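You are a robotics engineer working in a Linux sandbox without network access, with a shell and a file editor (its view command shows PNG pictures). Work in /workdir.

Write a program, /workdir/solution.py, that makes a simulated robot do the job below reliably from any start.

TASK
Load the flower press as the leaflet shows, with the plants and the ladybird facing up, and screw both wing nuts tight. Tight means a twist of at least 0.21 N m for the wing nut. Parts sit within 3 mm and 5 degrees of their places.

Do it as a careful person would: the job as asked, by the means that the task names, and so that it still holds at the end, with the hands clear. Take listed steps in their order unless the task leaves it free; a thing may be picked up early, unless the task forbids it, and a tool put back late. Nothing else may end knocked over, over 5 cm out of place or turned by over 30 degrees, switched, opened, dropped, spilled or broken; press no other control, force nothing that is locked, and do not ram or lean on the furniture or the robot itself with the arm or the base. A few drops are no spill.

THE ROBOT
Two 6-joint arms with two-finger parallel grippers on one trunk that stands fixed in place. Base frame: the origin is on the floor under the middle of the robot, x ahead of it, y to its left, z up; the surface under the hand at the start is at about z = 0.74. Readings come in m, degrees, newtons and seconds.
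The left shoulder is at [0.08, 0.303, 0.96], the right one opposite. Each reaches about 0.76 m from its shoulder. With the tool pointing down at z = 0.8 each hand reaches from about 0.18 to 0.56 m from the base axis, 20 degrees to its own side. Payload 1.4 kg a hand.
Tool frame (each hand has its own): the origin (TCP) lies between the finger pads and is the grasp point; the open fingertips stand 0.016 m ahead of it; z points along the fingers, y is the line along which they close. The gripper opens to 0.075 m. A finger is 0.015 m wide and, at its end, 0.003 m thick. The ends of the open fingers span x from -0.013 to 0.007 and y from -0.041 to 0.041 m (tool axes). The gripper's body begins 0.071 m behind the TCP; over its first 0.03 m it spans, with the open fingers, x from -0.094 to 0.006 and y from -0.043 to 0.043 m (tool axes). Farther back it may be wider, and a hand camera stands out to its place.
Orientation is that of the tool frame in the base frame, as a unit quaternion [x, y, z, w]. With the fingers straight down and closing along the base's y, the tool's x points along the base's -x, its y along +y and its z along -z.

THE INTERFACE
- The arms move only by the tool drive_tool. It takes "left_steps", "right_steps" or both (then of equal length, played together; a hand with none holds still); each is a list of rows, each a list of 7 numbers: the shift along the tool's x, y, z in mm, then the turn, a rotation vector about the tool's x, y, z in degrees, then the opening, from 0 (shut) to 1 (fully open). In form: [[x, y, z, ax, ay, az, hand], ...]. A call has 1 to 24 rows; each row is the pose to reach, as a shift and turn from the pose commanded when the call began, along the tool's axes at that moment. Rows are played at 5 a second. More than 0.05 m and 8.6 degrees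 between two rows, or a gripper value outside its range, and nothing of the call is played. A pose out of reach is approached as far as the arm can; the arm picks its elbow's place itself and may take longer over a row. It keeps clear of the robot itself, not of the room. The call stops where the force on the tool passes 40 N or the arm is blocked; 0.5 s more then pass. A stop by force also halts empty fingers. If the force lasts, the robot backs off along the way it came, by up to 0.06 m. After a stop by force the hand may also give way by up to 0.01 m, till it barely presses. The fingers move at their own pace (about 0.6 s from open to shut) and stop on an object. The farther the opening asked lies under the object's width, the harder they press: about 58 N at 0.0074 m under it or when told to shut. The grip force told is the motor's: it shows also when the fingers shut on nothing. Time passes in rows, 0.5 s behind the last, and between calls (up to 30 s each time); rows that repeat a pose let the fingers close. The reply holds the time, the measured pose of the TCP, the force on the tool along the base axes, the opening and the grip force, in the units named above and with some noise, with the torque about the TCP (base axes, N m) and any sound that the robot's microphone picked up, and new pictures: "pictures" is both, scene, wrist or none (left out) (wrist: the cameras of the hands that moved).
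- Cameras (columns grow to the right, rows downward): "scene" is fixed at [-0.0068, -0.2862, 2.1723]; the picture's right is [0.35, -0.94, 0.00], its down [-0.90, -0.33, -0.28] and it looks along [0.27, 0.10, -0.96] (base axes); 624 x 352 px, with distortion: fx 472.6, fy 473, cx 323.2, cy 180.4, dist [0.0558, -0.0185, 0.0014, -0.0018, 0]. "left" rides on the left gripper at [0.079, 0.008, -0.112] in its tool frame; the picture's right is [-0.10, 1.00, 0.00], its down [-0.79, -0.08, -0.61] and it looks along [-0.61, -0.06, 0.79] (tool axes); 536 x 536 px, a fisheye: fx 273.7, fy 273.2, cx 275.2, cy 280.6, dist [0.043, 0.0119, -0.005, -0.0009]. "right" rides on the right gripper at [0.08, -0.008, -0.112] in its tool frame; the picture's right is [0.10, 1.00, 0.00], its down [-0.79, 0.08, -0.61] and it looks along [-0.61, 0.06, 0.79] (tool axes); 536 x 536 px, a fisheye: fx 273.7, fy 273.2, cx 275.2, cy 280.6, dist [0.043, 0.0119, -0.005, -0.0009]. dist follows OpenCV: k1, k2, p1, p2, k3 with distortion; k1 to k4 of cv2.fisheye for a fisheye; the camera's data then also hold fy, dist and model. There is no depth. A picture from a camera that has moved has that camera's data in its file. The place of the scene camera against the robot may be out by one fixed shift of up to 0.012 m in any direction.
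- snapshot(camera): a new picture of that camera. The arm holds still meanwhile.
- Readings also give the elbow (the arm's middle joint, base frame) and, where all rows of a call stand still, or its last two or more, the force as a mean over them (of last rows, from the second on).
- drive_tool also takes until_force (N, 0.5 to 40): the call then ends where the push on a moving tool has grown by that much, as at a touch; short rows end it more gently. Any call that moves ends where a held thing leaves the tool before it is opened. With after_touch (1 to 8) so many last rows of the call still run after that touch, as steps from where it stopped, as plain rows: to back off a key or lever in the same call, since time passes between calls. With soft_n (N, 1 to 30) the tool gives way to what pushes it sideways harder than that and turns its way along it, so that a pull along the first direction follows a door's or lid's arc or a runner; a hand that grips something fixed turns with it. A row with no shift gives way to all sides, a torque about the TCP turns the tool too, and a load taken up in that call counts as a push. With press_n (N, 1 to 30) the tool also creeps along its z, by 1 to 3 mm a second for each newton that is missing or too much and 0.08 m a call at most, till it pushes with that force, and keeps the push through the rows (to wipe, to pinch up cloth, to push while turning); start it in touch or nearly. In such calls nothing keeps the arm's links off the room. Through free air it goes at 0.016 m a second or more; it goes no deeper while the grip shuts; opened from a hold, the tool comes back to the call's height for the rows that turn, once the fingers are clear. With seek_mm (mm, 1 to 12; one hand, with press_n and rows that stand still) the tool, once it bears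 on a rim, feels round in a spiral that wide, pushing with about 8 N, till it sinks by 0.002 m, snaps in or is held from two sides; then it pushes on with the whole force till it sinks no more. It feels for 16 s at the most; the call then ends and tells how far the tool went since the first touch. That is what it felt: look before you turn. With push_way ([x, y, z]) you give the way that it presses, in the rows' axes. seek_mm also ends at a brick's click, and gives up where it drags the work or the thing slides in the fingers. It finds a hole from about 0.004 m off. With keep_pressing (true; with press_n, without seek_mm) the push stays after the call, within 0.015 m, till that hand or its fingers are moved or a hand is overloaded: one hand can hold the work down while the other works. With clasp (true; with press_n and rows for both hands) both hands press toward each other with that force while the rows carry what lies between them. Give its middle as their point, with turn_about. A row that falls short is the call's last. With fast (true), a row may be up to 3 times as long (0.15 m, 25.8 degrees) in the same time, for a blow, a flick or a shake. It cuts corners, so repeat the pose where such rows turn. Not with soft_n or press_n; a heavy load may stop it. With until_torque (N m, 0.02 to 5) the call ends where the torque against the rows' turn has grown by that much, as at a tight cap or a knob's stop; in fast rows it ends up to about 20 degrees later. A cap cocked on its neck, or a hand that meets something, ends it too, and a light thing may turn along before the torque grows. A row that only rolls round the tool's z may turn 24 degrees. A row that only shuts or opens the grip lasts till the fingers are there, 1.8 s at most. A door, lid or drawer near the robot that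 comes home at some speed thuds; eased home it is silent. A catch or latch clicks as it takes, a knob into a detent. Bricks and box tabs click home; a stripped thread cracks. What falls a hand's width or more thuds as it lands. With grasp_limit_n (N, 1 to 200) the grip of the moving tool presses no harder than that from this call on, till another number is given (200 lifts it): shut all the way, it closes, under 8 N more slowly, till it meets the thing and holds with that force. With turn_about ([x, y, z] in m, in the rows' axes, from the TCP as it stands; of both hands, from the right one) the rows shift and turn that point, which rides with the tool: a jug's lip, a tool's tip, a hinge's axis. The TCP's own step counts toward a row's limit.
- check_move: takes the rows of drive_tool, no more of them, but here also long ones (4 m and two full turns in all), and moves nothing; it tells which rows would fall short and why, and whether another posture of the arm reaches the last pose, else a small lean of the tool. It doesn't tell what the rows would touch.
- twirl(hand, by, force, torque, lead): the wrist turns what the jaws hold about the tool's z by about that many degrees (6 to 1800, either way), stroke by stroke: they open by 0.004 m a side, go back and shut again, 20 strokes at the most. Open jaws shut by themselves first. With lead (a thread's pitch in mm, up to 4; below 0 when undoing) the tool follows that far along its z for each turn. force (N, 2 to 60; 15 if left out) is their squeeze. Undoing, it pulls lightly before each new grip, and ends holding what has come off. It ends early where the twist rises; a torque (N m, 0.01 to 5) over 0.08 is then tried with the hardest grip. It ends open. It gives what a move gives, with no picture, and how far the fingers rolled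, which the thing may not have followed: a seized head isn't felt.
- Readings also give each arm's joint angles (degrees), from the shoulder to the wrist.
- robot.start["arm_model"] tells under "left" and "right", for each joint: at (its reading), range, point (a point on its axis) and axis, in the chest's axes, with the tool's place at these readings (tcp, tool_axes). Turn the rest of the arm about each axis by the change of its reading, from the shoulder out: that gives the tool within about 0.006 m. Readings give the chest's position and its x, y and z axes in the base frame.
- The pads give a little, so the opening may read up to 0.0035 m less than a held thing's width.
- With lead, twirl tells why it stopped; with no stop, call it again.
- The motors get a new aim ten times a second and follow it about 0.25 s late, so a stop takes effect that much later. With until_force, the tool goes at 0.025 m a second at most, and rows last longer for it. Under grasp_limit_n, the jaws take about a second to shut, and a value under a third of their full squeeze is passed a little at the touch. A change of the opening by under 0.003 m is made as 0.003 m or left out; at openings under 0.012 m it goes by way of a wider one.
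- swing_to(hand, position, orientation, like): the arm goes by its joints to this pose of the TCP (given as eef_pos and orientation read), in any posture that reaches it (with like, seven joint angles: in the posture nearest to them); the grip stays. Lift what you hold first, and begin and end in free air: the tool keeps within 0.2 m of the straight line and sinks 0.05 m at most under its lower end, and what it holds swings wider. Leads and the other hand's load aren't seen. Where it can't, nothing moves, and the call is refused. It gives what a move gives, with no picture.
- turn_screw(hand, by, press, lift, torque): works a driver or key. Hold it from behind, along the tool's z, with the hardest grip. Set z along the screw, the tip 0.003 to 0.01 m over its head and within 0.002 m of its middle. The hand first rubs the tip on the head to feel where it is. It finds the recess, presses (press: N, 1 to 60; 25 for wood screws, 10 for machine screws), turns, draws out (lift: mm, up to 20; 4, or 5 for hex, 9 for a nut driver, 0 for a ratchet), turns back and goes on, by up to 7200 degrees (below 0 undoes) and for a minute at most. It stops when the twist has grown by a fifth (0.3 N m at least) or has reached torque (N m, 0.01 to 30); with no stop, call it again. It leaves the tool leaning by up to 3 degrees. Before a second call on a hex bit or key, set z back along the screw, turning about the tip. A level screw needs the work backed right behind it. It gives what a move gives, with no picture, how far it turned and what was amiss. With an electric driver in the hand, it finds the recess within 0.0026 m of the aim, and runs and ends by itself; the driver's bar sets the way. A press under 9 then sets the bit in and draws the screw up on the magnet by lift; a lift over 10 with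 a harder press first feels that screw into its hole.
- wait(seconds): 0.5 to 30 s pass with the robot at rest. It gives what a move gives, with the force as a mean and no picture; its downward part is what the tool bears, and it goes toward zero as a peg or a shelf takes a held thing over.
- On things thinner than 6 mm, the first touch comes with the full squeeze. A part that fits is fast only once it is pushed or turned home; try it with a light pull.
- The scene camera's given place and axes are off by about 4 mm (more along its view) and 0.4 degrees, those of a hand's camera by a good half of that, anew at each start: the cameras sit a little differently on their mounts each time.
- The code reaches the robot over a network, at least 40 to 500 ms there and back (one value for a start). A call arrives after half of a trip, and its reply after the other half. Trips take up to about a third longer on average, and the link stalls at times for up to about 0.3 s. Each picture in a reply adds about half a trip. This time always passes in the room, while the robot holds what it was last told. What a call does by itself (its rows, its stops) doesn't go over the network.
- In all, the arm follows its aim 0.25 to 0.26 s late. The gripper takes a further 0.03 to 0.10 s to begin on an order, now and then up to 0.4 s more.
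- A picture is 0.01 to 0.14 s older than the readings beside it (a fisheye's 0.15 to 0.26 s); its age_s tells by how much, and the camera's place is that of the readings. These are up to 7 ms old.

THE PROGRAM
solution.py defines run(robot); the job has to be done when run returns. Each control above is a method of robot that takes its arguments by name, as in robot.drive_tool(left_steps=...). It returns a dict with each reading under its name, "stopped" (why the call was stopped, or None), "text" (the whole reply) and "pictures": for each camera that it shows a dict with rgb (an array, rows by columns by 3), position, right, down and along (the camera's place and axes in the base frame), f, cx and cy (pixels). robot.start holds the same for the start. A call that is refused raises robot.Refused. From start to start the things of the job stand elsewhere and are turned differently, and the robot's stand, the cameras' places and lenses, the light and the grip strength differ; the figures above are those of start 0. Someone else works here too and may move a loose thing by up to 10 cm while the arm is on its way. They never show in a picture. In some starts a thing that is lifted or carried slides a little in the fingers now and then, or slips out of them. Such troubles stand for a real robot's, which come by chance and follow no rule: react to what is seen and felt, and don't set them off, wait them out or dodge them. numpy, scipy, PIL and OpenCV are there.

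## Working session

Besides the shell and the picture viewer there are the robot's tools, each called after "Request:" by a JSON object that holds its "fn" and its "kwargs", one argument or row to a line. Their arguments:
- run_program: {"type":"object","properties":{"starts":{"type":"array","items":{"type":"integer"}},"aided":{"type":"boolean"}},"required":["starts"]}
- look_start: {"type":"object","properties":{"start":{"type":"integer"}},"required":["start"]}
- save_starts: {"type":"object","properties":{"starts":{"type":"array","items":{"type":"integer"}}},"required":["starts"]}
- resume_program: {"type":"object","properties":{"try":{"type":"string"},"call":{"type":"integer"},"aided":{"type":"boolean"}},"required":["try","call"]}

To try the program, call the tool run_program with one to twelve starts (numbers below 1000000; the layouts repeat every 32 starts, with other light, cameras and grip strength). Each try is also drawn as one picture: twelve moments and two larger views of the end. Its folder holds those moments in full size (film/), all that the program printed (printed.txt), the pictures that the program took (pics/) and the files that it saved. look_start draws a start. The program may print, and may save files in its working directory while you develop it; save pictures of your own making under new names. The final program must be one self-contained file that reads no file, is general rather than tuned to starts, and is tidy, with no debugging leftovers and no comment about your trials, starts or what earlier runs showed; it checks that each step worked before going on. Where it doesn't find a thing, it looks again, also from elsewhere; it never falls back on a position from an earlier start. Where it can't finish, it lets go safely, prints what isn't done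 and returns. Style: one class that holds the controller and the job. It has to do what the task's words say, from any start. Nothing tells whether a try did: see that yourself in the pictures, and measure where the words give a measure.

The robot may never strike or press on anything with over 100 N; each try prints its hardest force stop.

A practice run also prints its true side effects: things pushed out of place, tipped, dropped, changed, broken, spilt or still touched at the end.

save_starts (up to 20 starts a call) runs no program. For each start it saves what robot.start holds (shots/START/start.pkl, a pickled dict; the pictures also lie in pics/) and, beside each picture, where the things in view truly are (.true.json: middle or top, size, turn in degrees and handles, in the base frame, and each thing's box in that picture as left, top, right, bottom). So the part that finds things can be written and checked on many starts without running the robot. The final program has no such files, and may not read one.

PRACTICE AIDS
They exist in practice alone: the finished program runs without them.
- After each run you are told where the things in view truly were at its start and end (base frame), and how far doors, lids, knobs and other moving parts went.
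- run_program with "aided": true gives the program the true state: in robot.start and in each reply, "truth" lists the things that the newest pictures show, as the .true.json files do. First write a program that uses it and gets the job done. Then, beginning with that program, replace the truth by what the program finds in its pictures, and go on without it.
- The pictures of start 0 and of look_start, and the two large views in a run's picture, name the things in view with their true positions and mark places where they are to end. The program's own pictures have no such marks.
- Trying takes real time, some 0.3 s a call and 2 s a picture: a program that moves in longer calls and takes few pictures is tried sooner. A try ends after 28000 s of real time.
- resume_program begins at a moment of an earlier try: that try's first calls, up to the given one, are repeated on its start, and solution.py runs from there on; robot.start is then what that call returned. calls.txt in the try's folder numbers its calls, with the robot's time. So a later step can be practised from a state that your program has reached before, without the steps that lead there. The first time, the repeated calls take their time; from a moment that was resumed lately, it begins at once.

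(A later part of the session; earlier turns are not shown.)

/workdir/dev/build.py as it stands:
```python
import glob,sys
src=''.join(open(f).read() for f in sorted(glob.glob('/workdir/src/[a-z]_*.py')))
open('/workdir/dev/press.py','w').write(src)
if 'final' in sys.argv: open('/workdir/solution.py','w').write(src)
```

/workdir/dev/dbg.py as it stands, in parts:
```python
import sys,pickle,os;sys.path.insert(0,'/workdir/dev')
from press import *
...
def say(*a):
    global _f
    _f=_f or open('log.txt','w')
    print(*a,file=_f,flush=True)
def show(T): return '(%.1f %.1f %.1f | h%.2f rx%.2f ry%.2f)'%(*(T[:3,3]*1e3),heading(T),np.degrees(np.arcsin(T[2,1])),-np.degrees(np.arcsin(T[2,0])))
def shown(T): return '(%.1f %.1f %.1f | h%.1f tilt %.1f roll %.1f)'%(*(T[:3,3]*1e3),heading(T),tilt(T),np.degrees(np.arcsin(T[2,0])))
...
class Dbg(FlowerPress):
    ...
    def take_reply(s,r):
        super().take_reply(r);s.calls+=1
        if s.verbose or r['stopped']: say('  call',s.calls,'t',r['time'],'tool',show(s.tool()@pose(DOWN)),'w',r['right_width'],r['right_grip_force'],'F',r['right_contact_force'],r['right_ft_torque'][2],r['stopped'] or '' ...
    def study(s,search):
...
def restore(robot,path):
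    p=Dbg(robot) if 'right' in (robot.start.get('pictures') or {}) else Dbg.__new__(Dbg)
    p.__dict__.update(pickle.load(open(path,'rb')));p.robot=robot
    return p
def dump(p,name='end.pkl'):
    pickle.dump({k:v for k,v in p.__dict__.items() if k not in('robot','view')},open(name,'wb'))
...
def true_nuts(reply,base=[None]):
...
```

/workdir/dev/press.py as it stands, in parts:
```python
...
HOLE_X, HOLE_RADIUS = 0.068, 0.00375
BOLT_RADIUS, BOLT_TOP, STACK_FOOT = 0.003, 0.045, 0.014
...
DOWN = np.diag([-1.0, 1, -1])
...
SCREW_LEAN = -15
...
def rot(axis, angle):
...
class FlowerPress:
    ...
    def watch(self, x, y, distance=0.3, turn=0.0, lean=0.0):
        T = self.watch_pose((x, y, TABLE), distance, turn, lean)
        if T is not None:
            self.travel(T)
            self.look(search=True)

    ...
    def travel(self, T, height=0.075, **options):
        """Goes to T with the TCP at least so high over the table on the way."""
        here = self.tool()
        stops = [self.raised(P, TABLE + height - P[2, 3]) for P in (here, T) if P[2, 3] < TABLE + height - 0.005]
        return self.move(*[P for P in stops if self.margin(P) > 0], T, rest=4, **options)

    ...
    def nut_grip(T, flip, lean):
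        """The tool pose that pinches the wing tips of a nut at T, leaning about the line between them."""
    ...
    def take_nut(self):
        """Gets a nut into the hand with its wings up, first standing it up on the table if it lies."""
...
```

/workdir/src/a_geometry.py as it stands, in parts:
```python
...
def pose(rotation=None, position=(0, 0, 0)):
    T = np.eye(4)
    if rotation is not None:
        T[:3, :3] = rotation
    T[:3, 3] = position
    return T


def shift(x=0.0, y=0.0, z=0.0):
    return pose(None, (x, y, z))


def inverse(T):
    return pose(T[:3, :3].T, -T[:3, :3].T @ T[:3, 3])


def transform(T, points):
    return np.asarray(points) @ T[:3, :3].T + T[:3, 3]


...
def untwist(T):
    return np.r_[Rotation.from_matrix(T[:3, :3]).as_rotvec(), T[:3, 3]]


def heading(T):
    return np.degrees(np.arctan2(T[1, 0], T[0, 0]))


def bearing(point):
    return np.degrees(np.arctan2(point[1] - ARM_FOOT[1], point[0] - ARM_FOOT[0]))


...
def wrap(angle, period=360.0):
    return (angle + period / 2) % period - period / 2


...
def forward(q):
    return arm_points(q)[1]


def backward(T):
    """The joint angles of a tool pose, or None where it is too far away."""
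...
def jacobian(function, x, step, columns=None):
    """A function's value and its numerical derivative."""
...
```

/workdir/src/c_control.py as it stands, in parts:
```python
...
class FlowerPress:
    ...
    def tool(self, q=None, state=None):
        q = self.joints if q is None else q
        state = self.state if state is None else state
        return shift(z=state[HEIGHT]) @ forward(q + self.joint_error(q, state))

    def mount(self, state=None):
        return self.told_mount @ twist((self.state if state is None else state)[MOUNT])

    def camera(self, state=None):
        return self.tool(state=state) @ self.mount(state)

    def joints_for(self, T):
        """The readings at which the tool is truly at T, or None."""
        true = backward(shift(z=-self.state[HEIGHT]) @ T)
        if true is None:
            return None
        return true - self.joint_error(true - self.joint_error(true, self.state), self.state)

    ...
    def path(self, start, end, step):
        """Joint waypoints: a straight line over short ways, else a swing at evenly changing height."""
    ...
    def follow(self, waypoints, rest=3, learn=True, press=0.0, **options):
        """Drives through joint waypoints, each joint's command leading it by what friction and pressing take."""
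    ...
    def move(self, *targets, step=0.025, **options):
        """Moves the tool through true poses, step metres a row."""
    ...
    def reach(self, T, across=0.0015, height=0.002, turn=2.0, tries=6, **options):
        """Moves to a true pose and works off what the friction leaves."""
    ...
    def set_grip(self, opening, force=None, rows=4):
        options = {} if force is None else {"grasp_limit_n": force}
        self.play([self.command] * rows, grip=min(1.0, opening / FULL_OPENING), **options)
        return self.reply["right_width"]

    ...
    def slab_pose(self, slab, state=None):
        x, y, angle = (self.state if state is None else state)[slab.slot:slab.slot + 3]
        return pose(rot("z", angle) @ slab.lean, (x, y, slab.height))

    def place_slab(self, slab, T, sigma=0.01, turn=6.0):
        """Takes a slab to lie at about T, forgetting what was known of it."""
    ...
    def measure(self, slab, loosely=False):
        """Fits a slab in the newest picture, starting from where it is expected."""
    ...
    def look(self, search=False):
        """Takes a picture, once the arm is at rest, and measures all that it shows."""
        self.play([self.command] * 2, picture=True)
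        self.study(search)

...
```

```bash
cd /workdir; cat > src/g_screw.py <<'E'

    # ------------------------------------------------------------ screwing

    def on_bolt(self, side, height):
        """The pose of a nut with its foot so high over a bolt's top and its wings where a stroke begins."""
        point = transform(self.slab_pose(self.base), [side * HOLE_X, 0, BOLT_TOP + height])
        return pose(rot("z", bearing(point) + 5), point)

    def bear_down(self, T, start, end):
        """Changes the force with which the hand presses down at T."""
        self.follow([self.joints_for(T)] * 3, rest=1, press=np.linspace(start, end, 4)[1:])

    def turn_nut(self, nut, by, force, step=7.9, **options):
        """Turns the gripped nut clockwise about its axis while pressing it down; returns how far it went."""
        start = self.tool()
        in_nut = inverse(nut.pose) @ start
        angles = np.linspace(0, by, int(np.ceil(by / step)) + 1)[1:]
        self.bear_down(start, 0, force)
        self.follow([self.joints_for(nut.pose @ pose(rot("z", -angle)) @ in_nut) for angle in angles],
                    rest=0, press=force, **options)
        turned = wrap(heading(start) - heading(self.tool()) - 90) + 90
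        nut.pose = nut.pose @ pose(rot("z", -turned))
        self.bear_down(nut.pose @ in_nut, force * (not self.reply["stopped"]), 0)
        return turned
E
python dev/build.py; cat >> dev/dbg.py <<'E'
def loads(p):
    q=p.joints;c=backward(p.command);r=p.reply;T=forward(q)
    def fn(x):
        U=forward(x);return np.r_[U[:3,3],Rotation.from_matrix(U[:3,:3]@T[:3,:3].T).as_rotvec()]
    J=jacobian(fn,q,1e-4)[1]*57.2958
    F=r.get('right_mean force') or r['right_contact_force']
    return '     d %s tau %s F %s M %s'%(c-q if c is not None else None,-J.T@np.r_[F,r['right_ft_torque']],np.array(F),np.array(r['right_ft_torque']))
def resumed(robot,run,i,search=True):
    p=restore(robot,f'/workdir/runs/{run}/d/{i}.pkl');p.robot=robot;p.n-=1
    for k,v in dict(facing=0).items(): p.__dict__.setdefault(k,v)
    p.study(search);return p
E
cat > solution.py <<'E'
import sys;sys.path.insert(0,'/workdir/dev')
from dbg import *
import traceback,time
class X(Dbg):
    log=False
    def play(s,*a,**k):
        r=super().play(*a,**k)
        if s.log: say('  c',s.calls,show(s.tool()@pose(DOWN)),s.reply['stopped'] or '','\n'+loads(s))
        return r
def run(robot):
    p=resumed(robot,'022_start0',54);p.__class__=X
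    p.verbose=False;p.facing=-1
    try:
        p.watch(.42,-.28,.2,40);p.watch(.38,-.24,.2,-20)
        nut=p.take_nut()
        def target(h): return p.on_bolt(-1,h)@inverse(p.mount()@nut.in_camera)
        def rep(): say('nut-bolt',((p.camera()@nut.in_camera)[:3,3]-p.on_bolt(-1,0)[:3,3])*1e3,*true_nuts(p.reply))
        p.travel(target(.02));p.look();rep()
        p.reach(target(.003),.0006,.002,2,step=.003);p.look();rep()
        p.move(target(-.002),step=.001,learn=False);p.log=True
        p.bear_down(target(-.0025),0,5);p.bear_down(target(-.0025),5,0);p.look();rep()
        dump(p,'mid.pkl');say('MID',p.calls)
        nut.pose=pose(rot('z',heading(p.camera()@nut.in_camera)),(p.camera()@nut.in_camera)[:3,3])
        for f in (10,15,20):
            say('turned',p.turn_nut(nut,60,f));p.look();rep()
        p.log=False
        p.move(shift(z=.007)@p.tool(),step=.002);p.look();rep();say(shown(inverse(p.measure(p.base,True).pose)@nut.in_camera))
        p.move(nut.pose@inverse(p.mount()@nut.in_camera),step=.002);p.look();rep()
    except Exception:
        say(traceback.format_exc());print(traceback.format_exc()[-300:])
    dump(p);print(p.stack,p.calls,p.n)
E
```

```text
(no output)
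```

Request:
{"fn": "resume_program", "kwargs": {
  "try": "022_start0",
  "call": 221,
  "aided": true
}}

```text
start 0: the program ran to its end; ended at 619 s after 36 calls; force stops 0; side effects: press nut is still touched; picture: runs/026_start0/film.png
truly, at the start (base frame, m): flower press base middle [0.423, -0.284, 0.762], turned 166.0 degrees; daisy blotter middle [0.424, -0.038, 0.753], turned -100.0 degrees; corrugated card middle [0.411, -0.466, 0.754], turned -79.0 degrees; fern blotter middle [0.5, -0.449, 0.753], turned -79.0 degrees; corrugated card middle [0.335, -0.022, 0.754], turned -100.0 degrees; ladybird board middle [0.512, -0.054, 0.756], turned -100.0 degrees; wing nut middle [0.588, -0.135, 0.747], turned -91.0 degrees; wing nut middle [0.302, -0.557, 0.747], turned -14.0 degrees; stubby screwdriver middle [0.283, 0.271, 0.792], turned 86.0 degrees; cross screw middle [0.283, 0.33, 0.752], turned 110.0 degrees; cross screw middle [0.283, 0.37, 0.752], turned 90.0 degrees; fittings stand middle [0.283, 0.379, 0.758], turned -90.0 degrees; name plate middle [0.283, 0.475, 0.762], turned -90.0 degrees; dinosaur stand middle [0.414, 0.42, 0.748], turned -90.0 degrees; orange rib middle [0.428, 0.185, 0.793], turned 0.0 degrees; tail spike piece middle [0.382, 0.185, 0.768], turned 0.0 degrees
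truly, at the end (base frame, m): flower press base middle [0.424, -0.283, 0.763], turned 167.0 degrees; daisy blotter middle [0.423, -0.283, 0.756], turned 167.0 degrees; corrugated card middle [0.425, -0.283, 0.76], turned 167.0 degrees; fern blotter middle [0.424, -0.282, 0.763], turned 167.0 degrees; corrugated card middle [0.423, -0.282, 0.766], turned 167.0 degrees; ladybird board middle [0.424, -0.282, 0.773], turned 167.0 degrees; wing nut middle [0.358, -0.267, 0.792], turned -166.0 degrees; wing nut middle [0.311, -0.608, 0.746], turned 5.0 degrees; stubby screwdriver middle [0.283, 0.271, 0.792], turned 86.0 degrees; cross screw middle [0.283, 0.33, 0.752], turned 110.0 degrees; cross screw middle [0.283, 0.37, 0.752], turned 90.0 degrees; fittings stand middle [0.283, 0.379, 0.758], turned -90.0 degrees; drying rest middle [0.455, -0.458, 0.746], turned -79.0 degrees; name plate middle [0.283, 0.475, 0.762], turned -90.0 degrees; drying rest middle [0.423, -0.038, 0.746], turned -100.0 degrees; dinosaur stand middle [0.414, 0.42, 0.748], turned -90.0 degrees
['daisy', 'card', 'fern', 'card', 'ladybird'] 257 65
```

```bash
cd /workdir; R=$(ls -d runs/* | tail -1); echo $R; cut -c1-200 $R/log.txt | sed 's/world.*//'
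```

```text
runs/026_start0
PIC 53 call 221 base:True(0.99,7) nut:True(0.94,75)
PIC 54 call 223 base:True(0.98,4) nut:True(0.92,73)
PIC 55 call 225 base:True(0.99,2) nut:True(0.84,77)
> pick_nut 225 nut 180 -15
PIC 56 call 227 base:True(0.99,1) nut:True(0.97,80)
   in tool (2.7 0.1 -20.7 | h-90.1 tilt 15.7 roll -0.2) 
PIC 57 call 232 base:True(1.00,1) nut:True(1.00,80)
< pick_nut 232 True
   in tool (2.5 0.0 -20.6 | h-90.2 tilt 16.5 roll -0.2) 
PIC 58 call 234 base:True(0.98,3) nut:True(1.00,81)
nut-bolt [-0.19 -0.19 19.77] TRUE dxy [-0.02  0.55] foot 19 top 37 yaw 10.0 tilt 1 base [0.424, -0.283] 166.0
   in tool (2.5 0.1 -20.4 | h-90.2 tilt 15.9 roll -0.1) 
PIC 59 call 237 base:True(0.99,2) nut:True(1.00,81)
nut-bolt [-0.37  0.19  3.71] TRUE dxy [-1.02  0.55] foot 2 top 21 yaw 9.0 tilt 2 base [0.424, -0.283] 166.0
  c 239 (367.3 -275.8 802.4 | h101.11 rx-0.10 ry-15.89)  
     d [ 0.49  2.10  1.29 -1.03  1.02 -0.71] tau [ 0.56  2.33  1.41 -0.19 -0.15 -0.02] F [-0.20 -1.90  8.40] M [ 0.19 -0.05  0.00]
  c 240 (367.4 -275.4 802.5 | h101.14 rx-0.14 ry-15.94)  
     d [ 0.48  1.15  0.67 -0.87  0.21 -0.53] tau [ 0.69  2.06  1.19 -0.20 -0.24 -0.07] F [-0.30 -2.20  7.50] M [ 0.14 -0.05 -0.05]
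  c 241 (367.4 -275.4 802.6 | h101.14 rx-0.14 ry-15.94)  
     d [ 0.48  1.16  0.68 -0.89  0.21 -0.53] tau [ 0.44  2.04  1.13 -0.27 -0.14 -0.07] F [-0.49 -1.43  7.60] M [ 0.11 -0.02 -0.03]
   in tool (2.2 0.0 -20.4 | h-90.4 tilt 17.3 roll 0.3) 
PIC 60 call 241 base:True(0.99,1) nut:True(1.00,79)
nut-bolt [ 0.14 -0.99 -1.38] TRUE dxy [-0.02  0.55] foot -2 top 16 yaw 10.0 tilt 0 base [0.424, -0.284] 166.0
MID 241
  c 242 (367.3 -275.7 802.5 | h101.05 rx-0.09 ry-15.92)  
     d [ 0.07  1.73  1.12 -0.40  0.39 -0.22] tau [ 0.18  2.41  1.60 -0.07  0.03  0.01] F [ 0.20 -0.60  8.40] M [ 0.15 -0.05  0.00]
  c 243 (359.3 -273.5 802.2 | h42.89 rx-0.08 ry-15.83)  
     d [ 0.40  0.57  2.00 -0.84  1.44  2.37] tau [ 0.21  2.22  2.01  0.49 -0.12  0.19] F [ 1.40 -1.00  6.90] M [ 0.07 -0.14  0.12]
  c 244 (359.7 -272.7 802.3 | h41.66 rx0.02 ry-15.91)  
     d [ 0.13  0.21 -0.90 -0.07 -0.24 -0.82] tau [ 0.50 -0.32 -1.10 -0.63 -0.29 -0.09] F [-2.90 -1.70  0.20] M [-0.03 -0.12 -0.09]
turned 58.235993537446916
  c 245 (359.8 -272.7 802.4 | h41.66 rx0.03 ry-15.89)  
     d [ 0.14  0.19 -0.86 -0.11 -0.24 -0.82] tau [ 0.07 -0.22 -0.80 -0.45 -0.02 -0.10] F [-2.24 -0.26  0.15] M [ 0.01 -0.10 -0.06]
   in tool (1.7 -0.0 -19.5 | h-90.6 tilt 17.4 roll 0.5) 
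PIC 61 call 245 base:True(0.97,1) nut:True(0.98,85)
nut-bolt [-1.17 -1.21 -1.02] TRUE dxy [-0.02  0.55] foot -2 top 16 yaw -49.0 tilt 0 base [0.424, -0.284] 166.0
  c 246 (358.7 -273.3 801.8 | h41.64 rx0.05 ry-15.64)  
     d [ 0.07  2.74  1.92  0.06  0.27 -0.08] tau [ 0.12  3.51  2.72  0.31  0.00  0.01] F [ 0.70 -0.30 12.20] M [ 0.09 -0.10 -0.01]
  c 247 (356.9 -265.3 801.6 | h-16.75 rx-0.15 ry-15.25)  
     d [ 0.45  3.83  1.50  0.39  0.58  2.26] tau [ 0.65  4.10  1.98 -0.51 -0.46  0.27] F [-3.00 -3.00 16.30] M [ 0.04 -0.21  0.11]
  c 248 (357.7 -265.7 802.2 | h-17.21 rx-0.09 ry-15.98)  
     d [ 0.35 -1.24  0.29 -0.51  0.21 -0.37] tau [ 0.09 -0.20  0.83  0.74  0.00 -0.12] F [ 3.30  0.30 -2.50] M [ 0.02  0.05 -0.06]
turned 58.41676251554418
  c 249 (357.7 -265.6 802.2 | h-17.21 rx-0.09 ry-15.98)  
     d [ 0.34 -1.24  0.29 -0.50  0.21 -0.37] tau [ 0.08 -0.14  0.99  0.84 -0.01 -0.13] F [ 3.70  0.36 -2.52] M [ 0.00  0.05 -0.06]
   in tool (2.0 0.1 -19.8 | h-91.2 tilt 14.6 roll -0.4) 
PIC 62 call 249 base:True(0.92,2) nut:True(0.95,76)
nut-bolt [-1.69 -0.47 -1.69] TRUE dxy [-0.02  0.55] foot -3 top 16 yaw -108.0 tilt 0 base [0.423, -0.284] 166.0
  c 250 (356.2 -265.2 801.1 | h-17.16 rx-0.12 ry-15.59)  
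     d [ 0.17  3.67  2.75  0.23 -0.79  0.10] tau [ 0.28  4.57  3.06  0.09 -0.15 -0.01] F [-0.80 -0.90 16.70] M [ 0.08 -0.18 -0.05]
  c 251 (363.0 -259.8 800.8 | h-75.40 rx-0.94 ry-15.66)  
     d [ 0.35  4.45  2.29 -0.26 -1.08  2.50] tau [ 0.51  5.47  3.04 -0.62 -0.54  0.16] F [-1.50 -2.10 20.30] M [-0.05 -0.11  0.06]
  c 252 (363.2 -259.7 801.5 | h-75.30 rx-0.03 ry-16.06)  
     d [ 0.33 -1.28  0.26 -0.23  0.60 -0.30] tau [ 0.18 -0.11  1.19  0.98 -0.04 -0.17] F [ 4.40  0.00 -2.50] M [ 0.04  0.12 -0.01]
turned 58.25611645784781
  c 253 (363.2 -259.7 801.5 | h-75.31 rx-0.03 ry-16.06)  
     d [ 0.33 -1.27  0.25 -0.23  0.61 -0.30] tau [ 0.21 -0.23  0.78  0.72 -0.08 -0.12] F [ 3.30 -0.24 -2.32] M [ 0.01  0.10 -0.01]
   in tool (1.9 0.1 -19.2 | h-89.8 tilt 17.3 roll -0.6) 
PIC 63 call 253 base:True(0.97,10) nut:True(0.88,85)
nut-bolt [-1.65 -0.63 -1.81] TRUE dxy [ 0.26 -0.30] foot -3 top 15 yaw -166.0 tilt 0 base [0.423, -0.282] 167.0
   in tool (1.3 0.1 -18.6 | h-89.6 tilt 18.6 roll -0.9) 
PIC 64 call 255 base:True(0.81,22) nut:True(0.84,85)
nut-bolt [-4.85  0.67  3.97] TRUE dxy [ 0.26 -0.30] foot 2 top 21 yaw -166.0 tilt 2 base [0.418, -0.282] 167.0
(-69.5 2.2 45.0 | h-151.8 tilt 0.9 roll -0.1)
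   in tool (1.4 0.1 -18.5 | h-89.4 tilt 17.2 roll -0.8) 
PIC 65 call 257 base:True(0.97,28) nut:True(0.84,83)
nut-bolt [-1.16 -0.20 -1.02] TRUE dxy [ 0.26  0.70] foot -2 top 16 yaw -166.0 tilt 2 base [0.424, -0.283] 167.0
```

```bash
cd /workdir; cat > solution.py <<'E'
import sys;sys.path.insert(0,'/workdir/dev')
from dbg import *
import traceback,time
class X(Dbg):
    log=False
    def play(s,*a,**k):
        r=super().play(*a,**k)
        if s.log and ('until_torque' in k or s.log>1): say('  c',s.calls,show(s.tool()@pose(DOWN)),s.reply['stopped'] or '','\n'+loads(s))
        return r
def run(robot):
    p=restore(robot,'/workdir/runs/026_start0/end.pkl');p.__class__=X
    p.verbose=False;p.log=1;t0=time.time()
    try:
        nut=p.held
        def rep(): say('nut-bolt',((p.camera()@nut.in_camera)[:3,3]-p.on_bolt(-1,0)[:3,3])*1e3,*true_nuts(p.reply))
        for k in range(16):
            p.set_grip(.044,rows=3)
            start=p.nut_grip(nut.pose,0,SCREW_LEAN)
            back=wrap(heading(p.on_bolt(-1,0))-heading(nut.pose)-90)+90
            back=180*round(back/180)
            p.move(*[p.nut_grip(nut.pose@pose(rot('z',a)),0,SCREW_LEAN) for a in np.linspace(0,back,7)[1:]],step=.0125)
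            nut.pose=nut.pose@pose(rot('z',back));nut.in_camera=inverse(p.camera())@nut.pose
            p.place_slab(p.base,p.slab_pose(p.base),.002,2)
            p.look();rep()
            W=p.camera()@nut.in_camera;nut.pose=pose(rot('z',heading(W)),W[:3,3])
            e=untwist(inverse(p.nut_grip(nut.pose,0,SCREW_LEAN))@p.tool());say('   miss',e*[57,57,57,1e3,1e3,1e3])
            if np.linalg.norm(e[3:])>.002: p.reach(p.nut_grip(nut.pose,0,SCREW_LEAN),tries=2)
            w=p.set_grip(0,60,4)
            by=wrap(heading(nut.pose)-heading(p.on_bolt(-1,0)),180)+180
            dump(p,'s%d.pkl'%k);say('STROKE',k,'call',p.calls,'w',w,p.reply['right_grip_force'],'by',by,'t',p.reply['time'],time.time()-t0)
            turned=p.turn_nut(nut,by,15,until_torque=.2);say('turned',turned)
            if turned<by-15: break
        p.log=2
        p.look();rep()
        p.set_grip(.044)
        p.move(shift(z=.02)@p.tool());p.move(shift(z=.02)@p.tool());p.move(shift(z=-.01)@p.tool());p.look()
    except Exception:
        say(traceback.format_exc());print(traceback.format_exc()[-300:])
    dump(p);print(p.stack,p.calls,p.n)
E
```

```text
(no output)
```

Request:
{"fn": "resume_program", "kwargs": {
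  "try": "026_start0",
  "call": 257,
  "aided": true
}}

```text
start 0: the program ran to its end; ended at 964 s after 130 calls; force stops 0; side effects: none; picture: runs/027_start0/film.png
truly, at the start (base frame, m): flower press base middle [0.423, -0.284, 0.762], turned 166.0 degrees; daisy blotter middle [0.424, -0.038, 0.753], turned -100.0 degrees; corrugated card middle [0.411, -0.466, 0.754], turned -79.0 degrees; fern blotter middle [0.5, -0.449, 0.753], turned -79.0 degrees; corrugated card middle [0.335, -0.022, 0.754], turned -100.0 degrees; ladybird board middle [0.512, -0.054, 0.756], turned -100.0 degrees; wing nut middle [0.588, -0.135, 0.747], turned -91.0 degrees; wing nut middle [0.302, -0.557, 0.747], turned -14.0 degrees; stubby screwdriver middle [0.283, 0.271, 0.792], turned 86.0 degrees; cross screw middle [0.283, 0.33, 0.752], turned 110.0 degrees; cross screw middle [0.283, 0.37, 0.752], turned 90.0 degrees; fittings stand middle [0.283, 0.379, 0.758], turned -90.0 degrees; name plate middle [0.283, 0.475, 0.762], turned -90.0 degrees; dinosaur stand middle [0.414, 0.42, 0.748], turned -90.0 degrees; orange rib middle [0.428, 0.185, 0.793], turned 0.0 degrees; tail spike piece middle [0.382, 0.185, 0.768], turned 0.0 degrees
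truly, at the end (base frame, m): flower press base middle [0.412, -0.299, 0.762], turned 161.0 degrees; daisy blotter middle [0.411, -0.299, 0.755], turned 160.0 degrees; corrugated card middle [0.413, -0.299, 0.759], turned 161.0 degrees; fern blotter middle [0.413, -0.298, 0.762], turned 161.0 degrees; corrugated card middle [0.412, -0.299, 0.766], turned 161.0 degrees; ladybird board middle [0.412, -0.299, 0.772], turned 161.0 degrees; wing nut middle [0.347, -0.277, 0.786], turned 1.0 degrees; wing nut middle [0.311, -0.608, 0.746], turned 5.0 degrees; stubby screwdriver middle [0.283, 0.271, 0.792], turned 86.0 degrees; cross screw middle [0.283, 0.33, 0.752], turned 110.0 degrees; cross screw middle [0.283, 0.37, 0.752], turned 90.0 degrees; fittings stand middle [0.283, 0.379, 0.758], turned -90.0 degrees; drying rest middle [0.455, -0.458, 0.746], turned -79.0 degrees; name plate middle [0.283, 0.475, 0.762], turned -90.0 degrees; dinosaur stand middle [0.414, 0.42, 0.748], turned -90.0 degrees; orange rib middle [0.428, 0.185, 0.793], turned 0.0 degrees
['daisy', 'card', 'fern', 'card', 'ladybird'] 387 79
```

```bash
cd /workdir; R=$(ls -d runs/* | tail -1); echo $R; cut -c1-200 $R/log.txt | grep -v "in tool"
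```

```text
runs/027_start0
PIC 66 call 261 base:True(0.98,1) nut:True(0.99,77)
nut-bolt [ 0.07 -1.01 -2.12] TRUE dxy [ 0.26 -0.30] foot -3 top 15 yaw -166.0 tilt 0 base [0.424, -0.283] 167.0
   miss [ 0.47  0.21 -0.53 -3.34 -3.71 -1.10]
STROKE 0 call 263 w 0.0316 57.8 by 184.89519086357583 t 636.3 14.384243965148926
  c 266 (363.8 -262.9 800.8 | h-78.37 rx-0.75 ry-14.83)  
     d [ 0.42  3.39  1.64 -0.71 -0.27  0.89] tau [ 0.34  3.99  1.72 -0.73 -0.25  0.14] F [-3.00 -1.60 15.20] M [ 0.07 -0.26  0.03]
turned 184.5618366946834
PIC 67 call 271 base:True(0.98,1) nut:True(0.98,75)
nut-bolt [ 0.32 -1.86 -1.76] TRUE dxy [-0.49  0.86] foot -3 top 15 yaw 10.0 tilt 0 base [0.423, -0.283] 168.0
   miss [-0.27  0.07 -0.76 -3.33 -1.44  0.90]
STROKE 1 call 274 w 0.0316 58.5 by 180.07454402471484 t 665.7 53.829877853393555
  c 277 (363.7 -261.3 802.9 | h-78.34 rx0.05 ry-13.87)  
     d [ 0.41  3.71  1.31  0.36  0.80  1.78] tau [-0.22  3.90  1.61 -0.68  0.11  0.14] F [-3.70  0.10 14.70] M [ 0.09 -0.37  0.05]
turned 179.29895373910034
PIC 68 call 282 base:True(0.98,1) nut:True(1.00,75)
nut-bolt [ 0.23 -1.99 -2.30] TRUE dxy [ 0.26 -0.30] foot -4 top 14 yaw -170.0 tilt 0 base [0.422, -0.284] 167.0
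   miss [-0.14 -0.06 -1.46 -2.34 -1.44 -0.31]
STROKE 2 call 284 w 0.0316 58.1 by 179.92118758063998 t 692.6 91.86299991607666
  c 286 (362.2 -262.2 801.0 | h-77.69 rx-0.62 ry-13.62)  
     d [ 0.47  3.53  1.41  0.09  0.95  2.50] tau [ 0.23  3.72  1.74 -0.67 -0.15  0.15] F [-2.30 -1.20 14.40] M [ 0.04 -0.11  0.04]
turned 178.4020957353432
PIC 69 call 291 base:True(0.98,2) nut:True(0.95,77)
nut-bolt [ 0.08 -1.67 -3.03] TRUE dxy [ 0.51  0.86] foot -4 top 14 yaw 11.0 tilt 0 base [0.42, -0.285] 168.0
   miss [ 0.09  0.05 -0.38 -2.49 -2.85 -1.50]
STROKE 3 call 294 w 0.0316 58.2 by 181.86347402687497 t 720.6 129.21777057647705
  c 297 (360.8 -263.6 800.8 | h-78.93 rx-0.07 ry-14.04)  
     d [ 0.46  3.74  1.20  0.20  0.56  1.96] tau [ 0.20  3.59  1.46 -0.69 -0.17  0.17] F [-3.20 -1.30 13.90] M [ 0.06 -0.29  0.07]
turned 180.92619034973103
PIC 70 call 302 base:True(0.98,1) nut:True(0.98,79)
nut-bolt [ 0.11 -1.65 -3.47] TRUE dxy [-0.74 -0.30] foot -5 top 13 yaw -171.0 tilt 0 base [0.42, -0.285] 167.0
   miss [-0.27  0.09 -1.23 -1.86 -1.95 -0.19]
STROKE 4 call 306 w 0.0316 58.2 by 179.93530047627056 t 751.5 169.29695963859558
  c 309 (360.4 -263.5 800.1 | h-78.28 rx-0.15 ry-14.34)  
     d [ 0.45  3.66  1.33  0.08  0.31  1.64] tau [ 0.41  3.48  1.57 -0.61 -0.31  0.12] F [-2.40 -1.80 13.50] M [ 0.02 -0.19  0.03]
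turned 179.1476126121201
PIC 71 call 314 base:True(0.98,1) nut:True(0.95,80)
nut-bolt [ 0.24 -1.63 -3.88] TRUE dxy [ 0.26  0.70] foot -5 top 13 yaw 10.0 tilt 0 base [0.42, -0.286] 167.0
   miss [-0.14  0.23 -1.69 -1.77 -1.92 -0.20]
STROKE 5 call 316 w 0.0316 58.1 by 179.7273271114335 t 779.1 207.89006853103638
  c 318 (359.5 -263.6 798.5 | h-78.13 rx-0.58 ry-13.62)  
     d [ 0.60  3.69  1.21  0.18  0.94  2.41] tau [ 0.26  3.60  1.34 -0.79 -0.17  0.21] F [-3.50 -1.60 14.20] M [ 0.09 -0.29  0.09]
turned 178.3232689371281
PIC 72 call 323 base:True(0.98,1) nut:True(0.97,78)
nut-bolt [ 0.37 -2.02 -4.33] TRUE dxy [-0.74 -0.30] foot -6 top 12 yaw -170.0 tilt 0 base [0.419, -0.286] 167.0
   miss [-0.03  0.18 -1.00 -2.22 -2.80 -0.05]
STROKE 6 call 327 w 0.0316 57.7 by 180.8455059464656 t 808.7 240.61078023910522
  c 329 (358.4 -263.9 799.1 | h-77.66 rx-0.89 ry-14.03)  
     d [ 0.44  3.60  1.36 -0.01  0.46  2.55] tau [ 0.30  3.93  1.72 -0.67 -0.27  0.13] F [-3.00 -1.50 15.10] M [ 0.01 -0.32  0.04]
turned 178.95440899743414
PIC 73 call 334 base:True(0.98,2) nut:True(0.97,75)
nut-bolt [ 0.42 -2.43 -4.78] TRUE dxy [ 0.51 -1.14] foot -6 top 12 yaw 12.0 tilt 0 base [0.416, -0.286] 168.0
   miss [-0.20  0.09 -0.97 -2.01 -3.65  0.56]
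STROKE 7 call 338 w 0.0316 58.0 by 181.34153672232617 t 838.6 271.5411581993103
  c 341 (356.9 -264.7 799.1 | h-78.71 rx0.13 ry-14.14)  
     d [ 0.34  3.78  1.07  0.51  0.51  1.98] tau [ 0.24  3.51  1.78 -0.71 -0.27  0.20] F [-1.50 -1.20 14.50] M [-0.07  0.15  0.06]
turned 180.11556391265094
PIC 74 call 346 base:True(0.99,1) nut:True(1.00,74)
nut-bolt [ 0.54 -2.35 -5.12] TRUE dxy [-0.49 -0.14] foot -7 top 11 yaw -170.0 tilt 0 base [0.417, -0.287] 168.0
   miss [-0.26  0.26 -0.88 -1.25 -0.29 -0.14]
STROKE 8 call 347 w 0.0316 58.1 by 180.74723539093844 t 864.9 301.3883056640625
  c 350 (357.3 -267.0 799.0 | h-77.79 rx-0.22 ry-13.66)  
     d [ 0.38  3.60  1.42  0.05  0.91  1.77] tau [ 0.14  3.80  1.84 -0.39 -0.12  0.08] F [-2.60 -0.90 14.00] M [ 0.06 -0.43  0.04]
turned 179.9636684147349
PIC 75 call 355 base:True(0.98,1) nut:True(1.00,73)
nut-bolt [ 1.75 -3.09 -5.36] TRUE dxy [-0.49 -0.14] foot -7 top 11 yaw 10.0 tilt 0 base [0.416, -0.288] 168.0
   miss [-0.07 -0.01 -1.27 -2.04 -0.13  0.43]
STROKE 9 call 357 w 0.0316 58.3 by 179.83550398516047 t 892.8 332.6761734485626
  c 360 (356.9 -266.3 798.7 | h-78.68 rx-0.26 ry-13.93)  
     d [ 0.31  3.56  1.42  0.04  0.67  1.77] tau [ 0.06  3.80  1.68 -0.70 -0.06  0.16] F [-2.90 -0.70 15.00] M [ 0.06 -0.21  0.05]
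turned 178.696998104648
PIC 76 call 365 base:True(0.98,2) nut:True(0.98,74)
nut-bolt [ 0.47 -2.80 -5.91] TRUE dxy [-0.49 -0.14] foot -8 top 10 yaw -169.0 tilt 0 base [0.414, -0.289] 168.0
   miss [ 0.21  0.14 -0.04 -2.89 -2.63 -0.01]
STROKE 10 call 367 w 0.0316 57.7 by 181.87735257375516 t 920.1 367.29176926612854
  c 370 (353.4 -267.2 797.5 | h-77.92 rx-0.66 ry-13.58)  
     d [ 0.21  3.86  0.95 -0.08  1.02  2.91] tau [ 0.13  3.75  1.53 -0.80 -0.18  0.35] F [-3.20 -1.60 15.20] M [ 0.09 -0.23  0.23]
turned 179.70894753201043
PIC 77 call 375 base:True(0.99,1) nut:True(1.00,77)
nut-bolt [ 0.27 -1.86 -6.87] TRUE dxy [-0.25  1.02] foot -8 top 10 yaw 11.0 tilt 0 base [0.413, -0.29] 169.0
   miss [ 0.16  0.05 -0.27 -0.96 -2.36 -0.90]
STROKE 11 call 378 w 0.0316 57.8 by 182.50381003309508 t 949.2 400.3546996116638
  call 380 t 952.9 tool (351.0 -286.4 797.1 | h89.85 rx0.22 ry-14.74) w 0.0316 58.0 F [-0.7, 0.7, 1.6] -0.15 stopped in row 4 (right hand): the torque grew by the amount asked; the commanded pose is n
  c 380 (351.0 -286.4 797.1 | h89.85 rx0.22 ry-14.74) stopped in row 4 (right hand): the torque grew by the amount asked; the commanded pose is now the measured one 
     d [ 0.00  0.00  0.00 -0.00  0.00  0.00] tau [-0.05  0.29 -0.02 -0.21  0.14 -0.19] F [-0.70  0.70  1.60] M [ 0.01  0.02 -0.15]
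turned 11.696572011516508
  c 382 (356.8 -286.4 797.2 | h90.87 rx0.23 ry-14.79)  
     d [-0.20  0.68 -0.27 -0.29 -0.76  0.79] tau [-0.04  0.01 -1.09 -0.82  0.05 -0.21] F [-3.75  0.24  1.85] M [-0.02 -0.13 -0.07]
PIC 78 call 382 base:False(0.99,354) nut:True(0.95,78)
nut-bolt [ 1.50 -2.17 -7.01] TRUE dxy [-0.70 -0.14] foot -8 top 10 yaw 1.0 tilt 0 base [0.412, -0.299] 161.0
  c 383 (357.1 -286.0 796.7 | h91.26 rx0.20 ry-14.98)  
     d [-0.16  0.56 -0.24 -0.27 -0.57  1.22] tau [-0.18 -0.21 -0.94 -0.68  0.07 -0.15] F [-2.64  0.59  0.90] M [-0.05  0.02 -0.02]
  c 384 (360.7 -286.1 821.0 | h92.43 rx-0.45 ry-14.91)  
     d [-0.12 -0.98 -0.14 -0.33  0.01  1.05] tau [-0.04 -0.49 -0.33  0.04  0.03 -0.00] F [ 0.03  0.18 -1.83] M [-0.01  0.00 -0.01]
  c 385 (362.8 -286.2 842.5 | h93.68 rx-0.78 ry-14.89)  
     d [ 0.00 -1.31 -0.22 -0.22  0.15  1.22] tau [ 0.02 -0.45 -0.29  0.09  0.00 -0.01] F [ 0.15  0.03 -1.85] M [-0.01 -0.03 -0.03]
  c 386 (362.5 -286.5 829.8 | h94.51 rx-0.28 ry-14.88)  
     d [ 0.03  0.31  0.80 -0.88  0.12  1.05] tau [-0.09  0.40  0.21 -0.15  0.07 -0.03] F [-0.20  0.29  1.87] M [ 0.02  0.08  0.00]
  c 387 (362.5 -286.3 829.8 | h94.52 rx-0.28 ry-14.89)  
     d [ 0.00  0.31  0.81 -0.87  0.14  1.04] tau [-0.06  0.38  0.24 -0.08  0.09 -0.08] F [-0.11  0.45  1.57] M [ 0.01  0.03 -0.07]
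PIC 79 call 387 base:False(0.39,-1) nut:False(0.08,0)
```

```bash
cd /workdir; cat > solution.py <<'E'
import sys;sys.path.insert(0,'/workdir/dev')
from dbg import *
import traceback,time
def run(robot):
    p=restore(robot,'/workdir/runs/027_start0/s11.pkl')
    p.verbose=False;t0=time.time()
    try:
        nut=p.held;start=p.tool();in_nut=inverse(nut.pose)@start;a=0;last=0
        for f,n in ((15,5),(24,5),(33,6)):
            at=lambda a: nut.pose@pose(rot('z',-a))@in_nut
            p.bear_down(at(a),last,f);last=f
            say('F',f,loads(p))
            for k in range(n):
                a+=1.5
                p.follow([p.joints_for(at(a))],rest=3,press=f,picture=k%2==0)
                say('%.1f %.1f'%(a,heading(start)-heading(p.tool())),loads(p),p.reply['stopped'] or '',*[t[t.index('yaw'):] for t in true_nuts(p.reply)],[l for l in p.reply['text'].split('\n') if 'ound' in l] or '')
        p.bear_down(at(a-3),last,0);p.set_grip(.044)
        p.move(shift(z=.03)@p.tool());say(loads(p))
        T=p.command@shift(z=-.01)
        r=robot.swing_to(hand='right',position=[*map(float,T[:3,3])],orientation=[*map(float,Rotation.from_matrix(T[:3,:3]).as_quat())]);p.take_reply(r);p.command=T;say(loads(p),r['time'],[l for l in r['text'].split('\n') if not l.startswith(('left','right','chest'))])
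        for d in (.02,-.02,.02,-.02): p.move(shift(d,d,d)@p.tool()@pose(rot('z',d*200)),learn=False);say(loads(p))
        say(p.lag)
    except Exception:
        say(traceback.format_exc());print(traceback.format_exc()[-300:])
    dump(p);print(p.stack,p.calls,p.n)
E
```

```text
(no output)
```

Request:
{"fn": "resume_program", "kwargs": {
  "try": "027_start0",
  "call": 378,
  "aided": true
}}

```text
start 0: the program ran to its end; ended at 996 s after 27 calls; force stops 0; side effects: none; picture: runs/028_start0/film.png
truly, at the start (base frame, m): flower press base middle [0.423, -0.284, 0.762], turned 166.0 degrees; daisy blotter middle [0.424, -0.038, 0.753], turned -100.0 degrees; corrugated card middle [0.411, -0.466, 0.754], turned -79.0 degrees; fern blotter middle [0.5, -0.449, 0.753], turned -79.0 degrees; corrugated card middle [0.335, -0.022, 0.754], turned -100.0 degrees; ladybird board middle [0.512, -0.054, 0.756], turned -100.0 degrees; wing nut middle [0.588, -0.135, 0.747], turned -91.0 degrees; wing nut middle [0.302, -0.557, 0.747], turned -14.0 degrees; stubby screwdriver middle [0.283, 0.271, 0.792], turned 86.0 degrees; cross screw middle [0.283, 0.33, 0.752], turned 110.0 degrees; cross screw middle [0.283, 0.37, 0.752], turned 90.0 degrees; fittings stand middle [0.283, 0.379, 0.758], turned -90.0 degrees; name plate middle [0.283, 0.475, 0.762], turned -90.0 degrees; dinosaur stand middle [0.414, 0.42, 0.748], turned -90.0 degrees; orange rib middle [0.428, 0.185, 0.793], turned 0.0 degrees; tail spike piece middle [0.382, 0.185, 0.768], turned 0.0 degrees
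truly, at the end (base frame, m): flower press base middle [0.409, -0.298, 0.762], turned 162.0 degrees; daisy blotter middle [0.409, -0.297, 0.755], turned 161.0 degrees; corrugated card middle [0.41, -0.298, 0.759], turned 161.0 degrees; fern blotter middle [0.41, -0.297, 0.762], turned 162.0 degrees; corrugated card middle [0.409, -0.297, 0.766], turned 162.0 degrees; ladybird board middle [0.409, -0.297, 0.772], turned 162.0 degrees; wing nut middle [0.345, -0.276, 0.786], turned -8.0 degrees; wing nut middle [0.311, -0.608, 0.746], turned 5.0 degrees; stubby screwdriver middle [0.283, 0.271, 0.792], turned 86.0 degrees; cross screw middle [0.283, 0.33, 0.752], turned 110.0 degrees; cross screw middle [0.283, 0.37, 0.752], turned 90.0 degrees; fittings stand middle [0.283, 0.379, 0.758], turned -90.0 degrees; drying rest middle [0.455, -0.458, 0.746], turned -79.0 degrees; name plate middle [0.283, 0.475, 0.762], turned -90.0 degrees; dinosaur stand middle [0.414, 0.42, 0.748], turned -90.0 degrees; orange rib middle [0.428, 0.185, 0.793], turned 0.0 degrees
['daisy', 'card', 'fern', 'card', 'ladybird'] 405 77
```

```bash
cd /workdir; R=$(ls -d runs/* | tail -1); echo $R; cut -c1-250 $R/log.txt | grep -v "in tool"
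```

```text
runs/028_start0
F 15      d [ 0.06  2.67  1.59 -0.69  0.42 -0.17] tau [ 0.20  2.91  2.28  0.11  0.02 -0.00] F [ 1.40 -0.50 10.20] M [ 0.17  0.02 -0.04]
1.5 0.9      d [-0.00  1.55  2.17 -1.20 -0.33  0.83] tau [ 0.19  3.26  3.13  0.45 -0.09  0.20] F [ 3.72 -0.95 10.90] M [ 0.16  0.23  0.12]  yaw 11.0 tilt 0 base [0.412, -0.291] 168.0 
3.0 1.6      d [ 0.01  2.06  1.52 -1.59 -0.33  1.66] tau [-0.09  3.13  2.58  0.31 -0.10  0.25] F [ 1.74 -0.28 10.40] M [ 0.04 -0.10  0.19]  yaw 10.0 tilt 0 base [0.412, -0.291] 168.0 
4.5 3.9      d [-0.11  1.57  2.09 -1.24 -0.28  0.82] tau [ 0.15  3.11  2.94  0.39 -0.08  0.23] F [ 3.31 -0.97 10.58] M [ 0.17  0.21  0.16]  yaw 8.0 tilt 0 base [0.411, -0.293] 166.0 
6.0 4.8      d [ 0.06  2.70  0.92 -1.61 -0.35  1.49] tau [-0.11  2.76  1.12 -0.58 -0.10  0.12] F [-2.46 -0.45 11.10] M [ 0.04 -0.25  0.21]  yaw 7.0 tilt 0 base [0.411, -0.294] 166.0 
7.5 6.5      d [-0.01  1.62  2.05 -1.32 -0.40  1.23] tau [ 0.16  3.22  2.86  0.38 -0.16  0.26] F [ 2.61 -1.16 10.87] M [ 0.13  0.05  0.19]  yaw 5.0 tilt 0 base [0.41, -0.295] 165.0 
F 24      d [-0.13  5.06  2.55 -2.46 -0.15  0.77] tau [-0.26  6.26  2.91 -1.11  0.11  0.02] F [-4.10  0.10 24.80] M [ 0.21 -0.43  0.19]
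9.0 7.7      d [-0.03  3.40  2.73 -0.94 -0.15  1.32] tau [-0.11  5.36  4.27  0.19  0.04  0.21] F [ 2.64 -0.17 19.32] M [ 0.19  0.13  0.18]  yaw 4.0 tilt 0 base [0.41, -0.295] 164.0 
10.5 9.2      d [-0.13  5.26  2.12 -1.92 -0.15  1.39] tau [-0.12  6.08  3.16 -0.79  0.00  0.16] F [-2.94 -0.69 23.60] M [ 0.24 -0.39  0.28]  yaw 3.0 tilt 0 base [0.41, -0.295] 164.0 
12.0 10.5      d [-0.30  3.38  2.69 -0.81 -0.07  1.56] tau [-0.18  5.08  4.03  0.22  0.09  0.21] F [  2.33   0.11  18.22] M [ 0.18  0.07  0.17]  yaw 2.0 tilt 0 base [0.41, -0.296] 163.0 
13.5 12.1      d [-0.05  5.07  2.31 -2.03  0.51  1.70] tau [-0.22  5.91  3.03 -0.78  0.03  0.21] F [-3.05 -0.52 23.01] M [ 0.24 -0.40  0.33]  yaw 1.0 tilt 0 base [0.41, -0.296] 163.0 
15.0 13.8      d [ 0.05  3.19  2.90 -0.93  0.31  1.36] tau [ 0.06  4.98  4.03  0.28  0.01  0.29] F [ 2.59 -0.98 17.71] M [ 0.29  0.07  0.24]  yaw -1.0 tilt 0 base [0.41, -0.297] 163.0 
F 33      d [ 0.14  5.64  3.16 -0.93  0.75  0.85] tau [-0.18  6.80  3.84 -0.63  0.19  0.05] F [-2.10  0.10 26.00] M [ 0.30 -0.44  0.13]
16.5 15.1      d [-0.04  4.60  3.76 -1.39  0.77  1.55] tau [-0.13  6.70  4.87  0.01  0.03  0.25] F [ 1.62 -0.37 24.72] M [ 0.23 -0.05  0.25]  yaw -1.0 tilt 0 base [0.41, -0.297] 162.0 
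18.0 16.6      d [ 0.04  4.59  2.76 -1.42  1.51  1.48] tau [-0.12  6.15  4.27 -0.10  0.01  0.30] F [ 0.70 -0.68 22.85] M [ 0.25 -0.10  0.32]  yaw -3.0 tilt 0 base [0.41, -0.297] 162.0 
19.5 17.7      d [ 0.04  4.52  3.04 -1.65  1.52  1.92] tau [-0.14  6.41  4.37  0.02  0.02  0.31] F [ 0.13 -0.55 23.18] M [ 0.25 -0.35  0.30]  yaw -4.0 tilt 0 base [0.41, -0.297] 162.0 
21.0 19.3      d [-0.06  4.55  2.95 -1.44  1.78  1.79] tau [-0.23  6.33  4.44  0.07  0.10  0.35] F [ 0.61 -0.36 22.99] M [ 0.29 -0.26  0.34]  yaw -6.0 tilt 0 base [0.41, -0.297] 162.0 
22.5 20.7      d [-0.02  4.51  2.98 -1.44  1.84  1.94] tau [-0.12  6.40  4.32  0.02  0.04  0.33] F [-0.11 -0.72 23.25] M [ 0.28 -0.38  0.32]  yaw -7.0 tilt 0 base [0.41, -0.297] 161.0 
24.0 22.1      d [ 0.02  4.40  3.22 -1.63  1.92  2.01] tau [-0.18  5.99  3.73 -0.21  0.03  0.31] F [-1.16 -0.62 22.29] M [ 0.24 -0.39  0.34]  yaw -8.0 tilt 0 base [0.41, -0.298] 161.0 
     d [-0.01 -0.75 -0.56  0.22  0.19 -0.09] tau [-0.13 -0.47 -0.38 -0.00  0.03  0.04] F [-0.11  0.32 -1.74] M [-0.03 -0.01  0.04]
     d [-0.40 -1.22 -0.69  0.81  0.15 -0.45] tau [ 0.11 -0.34 -0.37 -0.06 -0.03 -0.03] F [-0.40 -0.30 -1.20] M [ 0.02 -0.03 -0.03] 988.5 ['time: 988.5']
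     d [ 0.41  0.97 -0.61  0.46  0.65  0.82] tau [ 0.10 -0.31 -1.07 -0.71  0.00 -0.10] F [-2.99 -0.65 -0.14] M [ 0.06 -0.03  0.01]
     d [-0.20 -1.14  0.65 -0.62 -0.67 -0.26] tau [-0.12  0.20  1.07  0.80  0.02  0.10] F [ 3.20  0.67 -0.71] M [-0.07 -0.01 -0.04]
     d [ 0.51  0.86 -0.50  0.21  0.62  0.75] tau [ 0.18 -0.35 -1.22 -0.79 -0.06 -0.09] F [-3.38 -0.97 -0.22] M [ 0.05 -0.05  0.03]
     d [-0.46 -1.32  0.96 -0.92 -0.82 -0.31] tau [-0.09  0.21  1.08  0.76  0.01  0.09] F [ 3.27  0.52 -0.48] M [-0.06  0.05 -0.04]
[[-0.39 -1.23 -0.78 -0.77 -0.64 -0.46]
 [ 0.34  1.09  0.58  0.32  0.94  0.46]]
```

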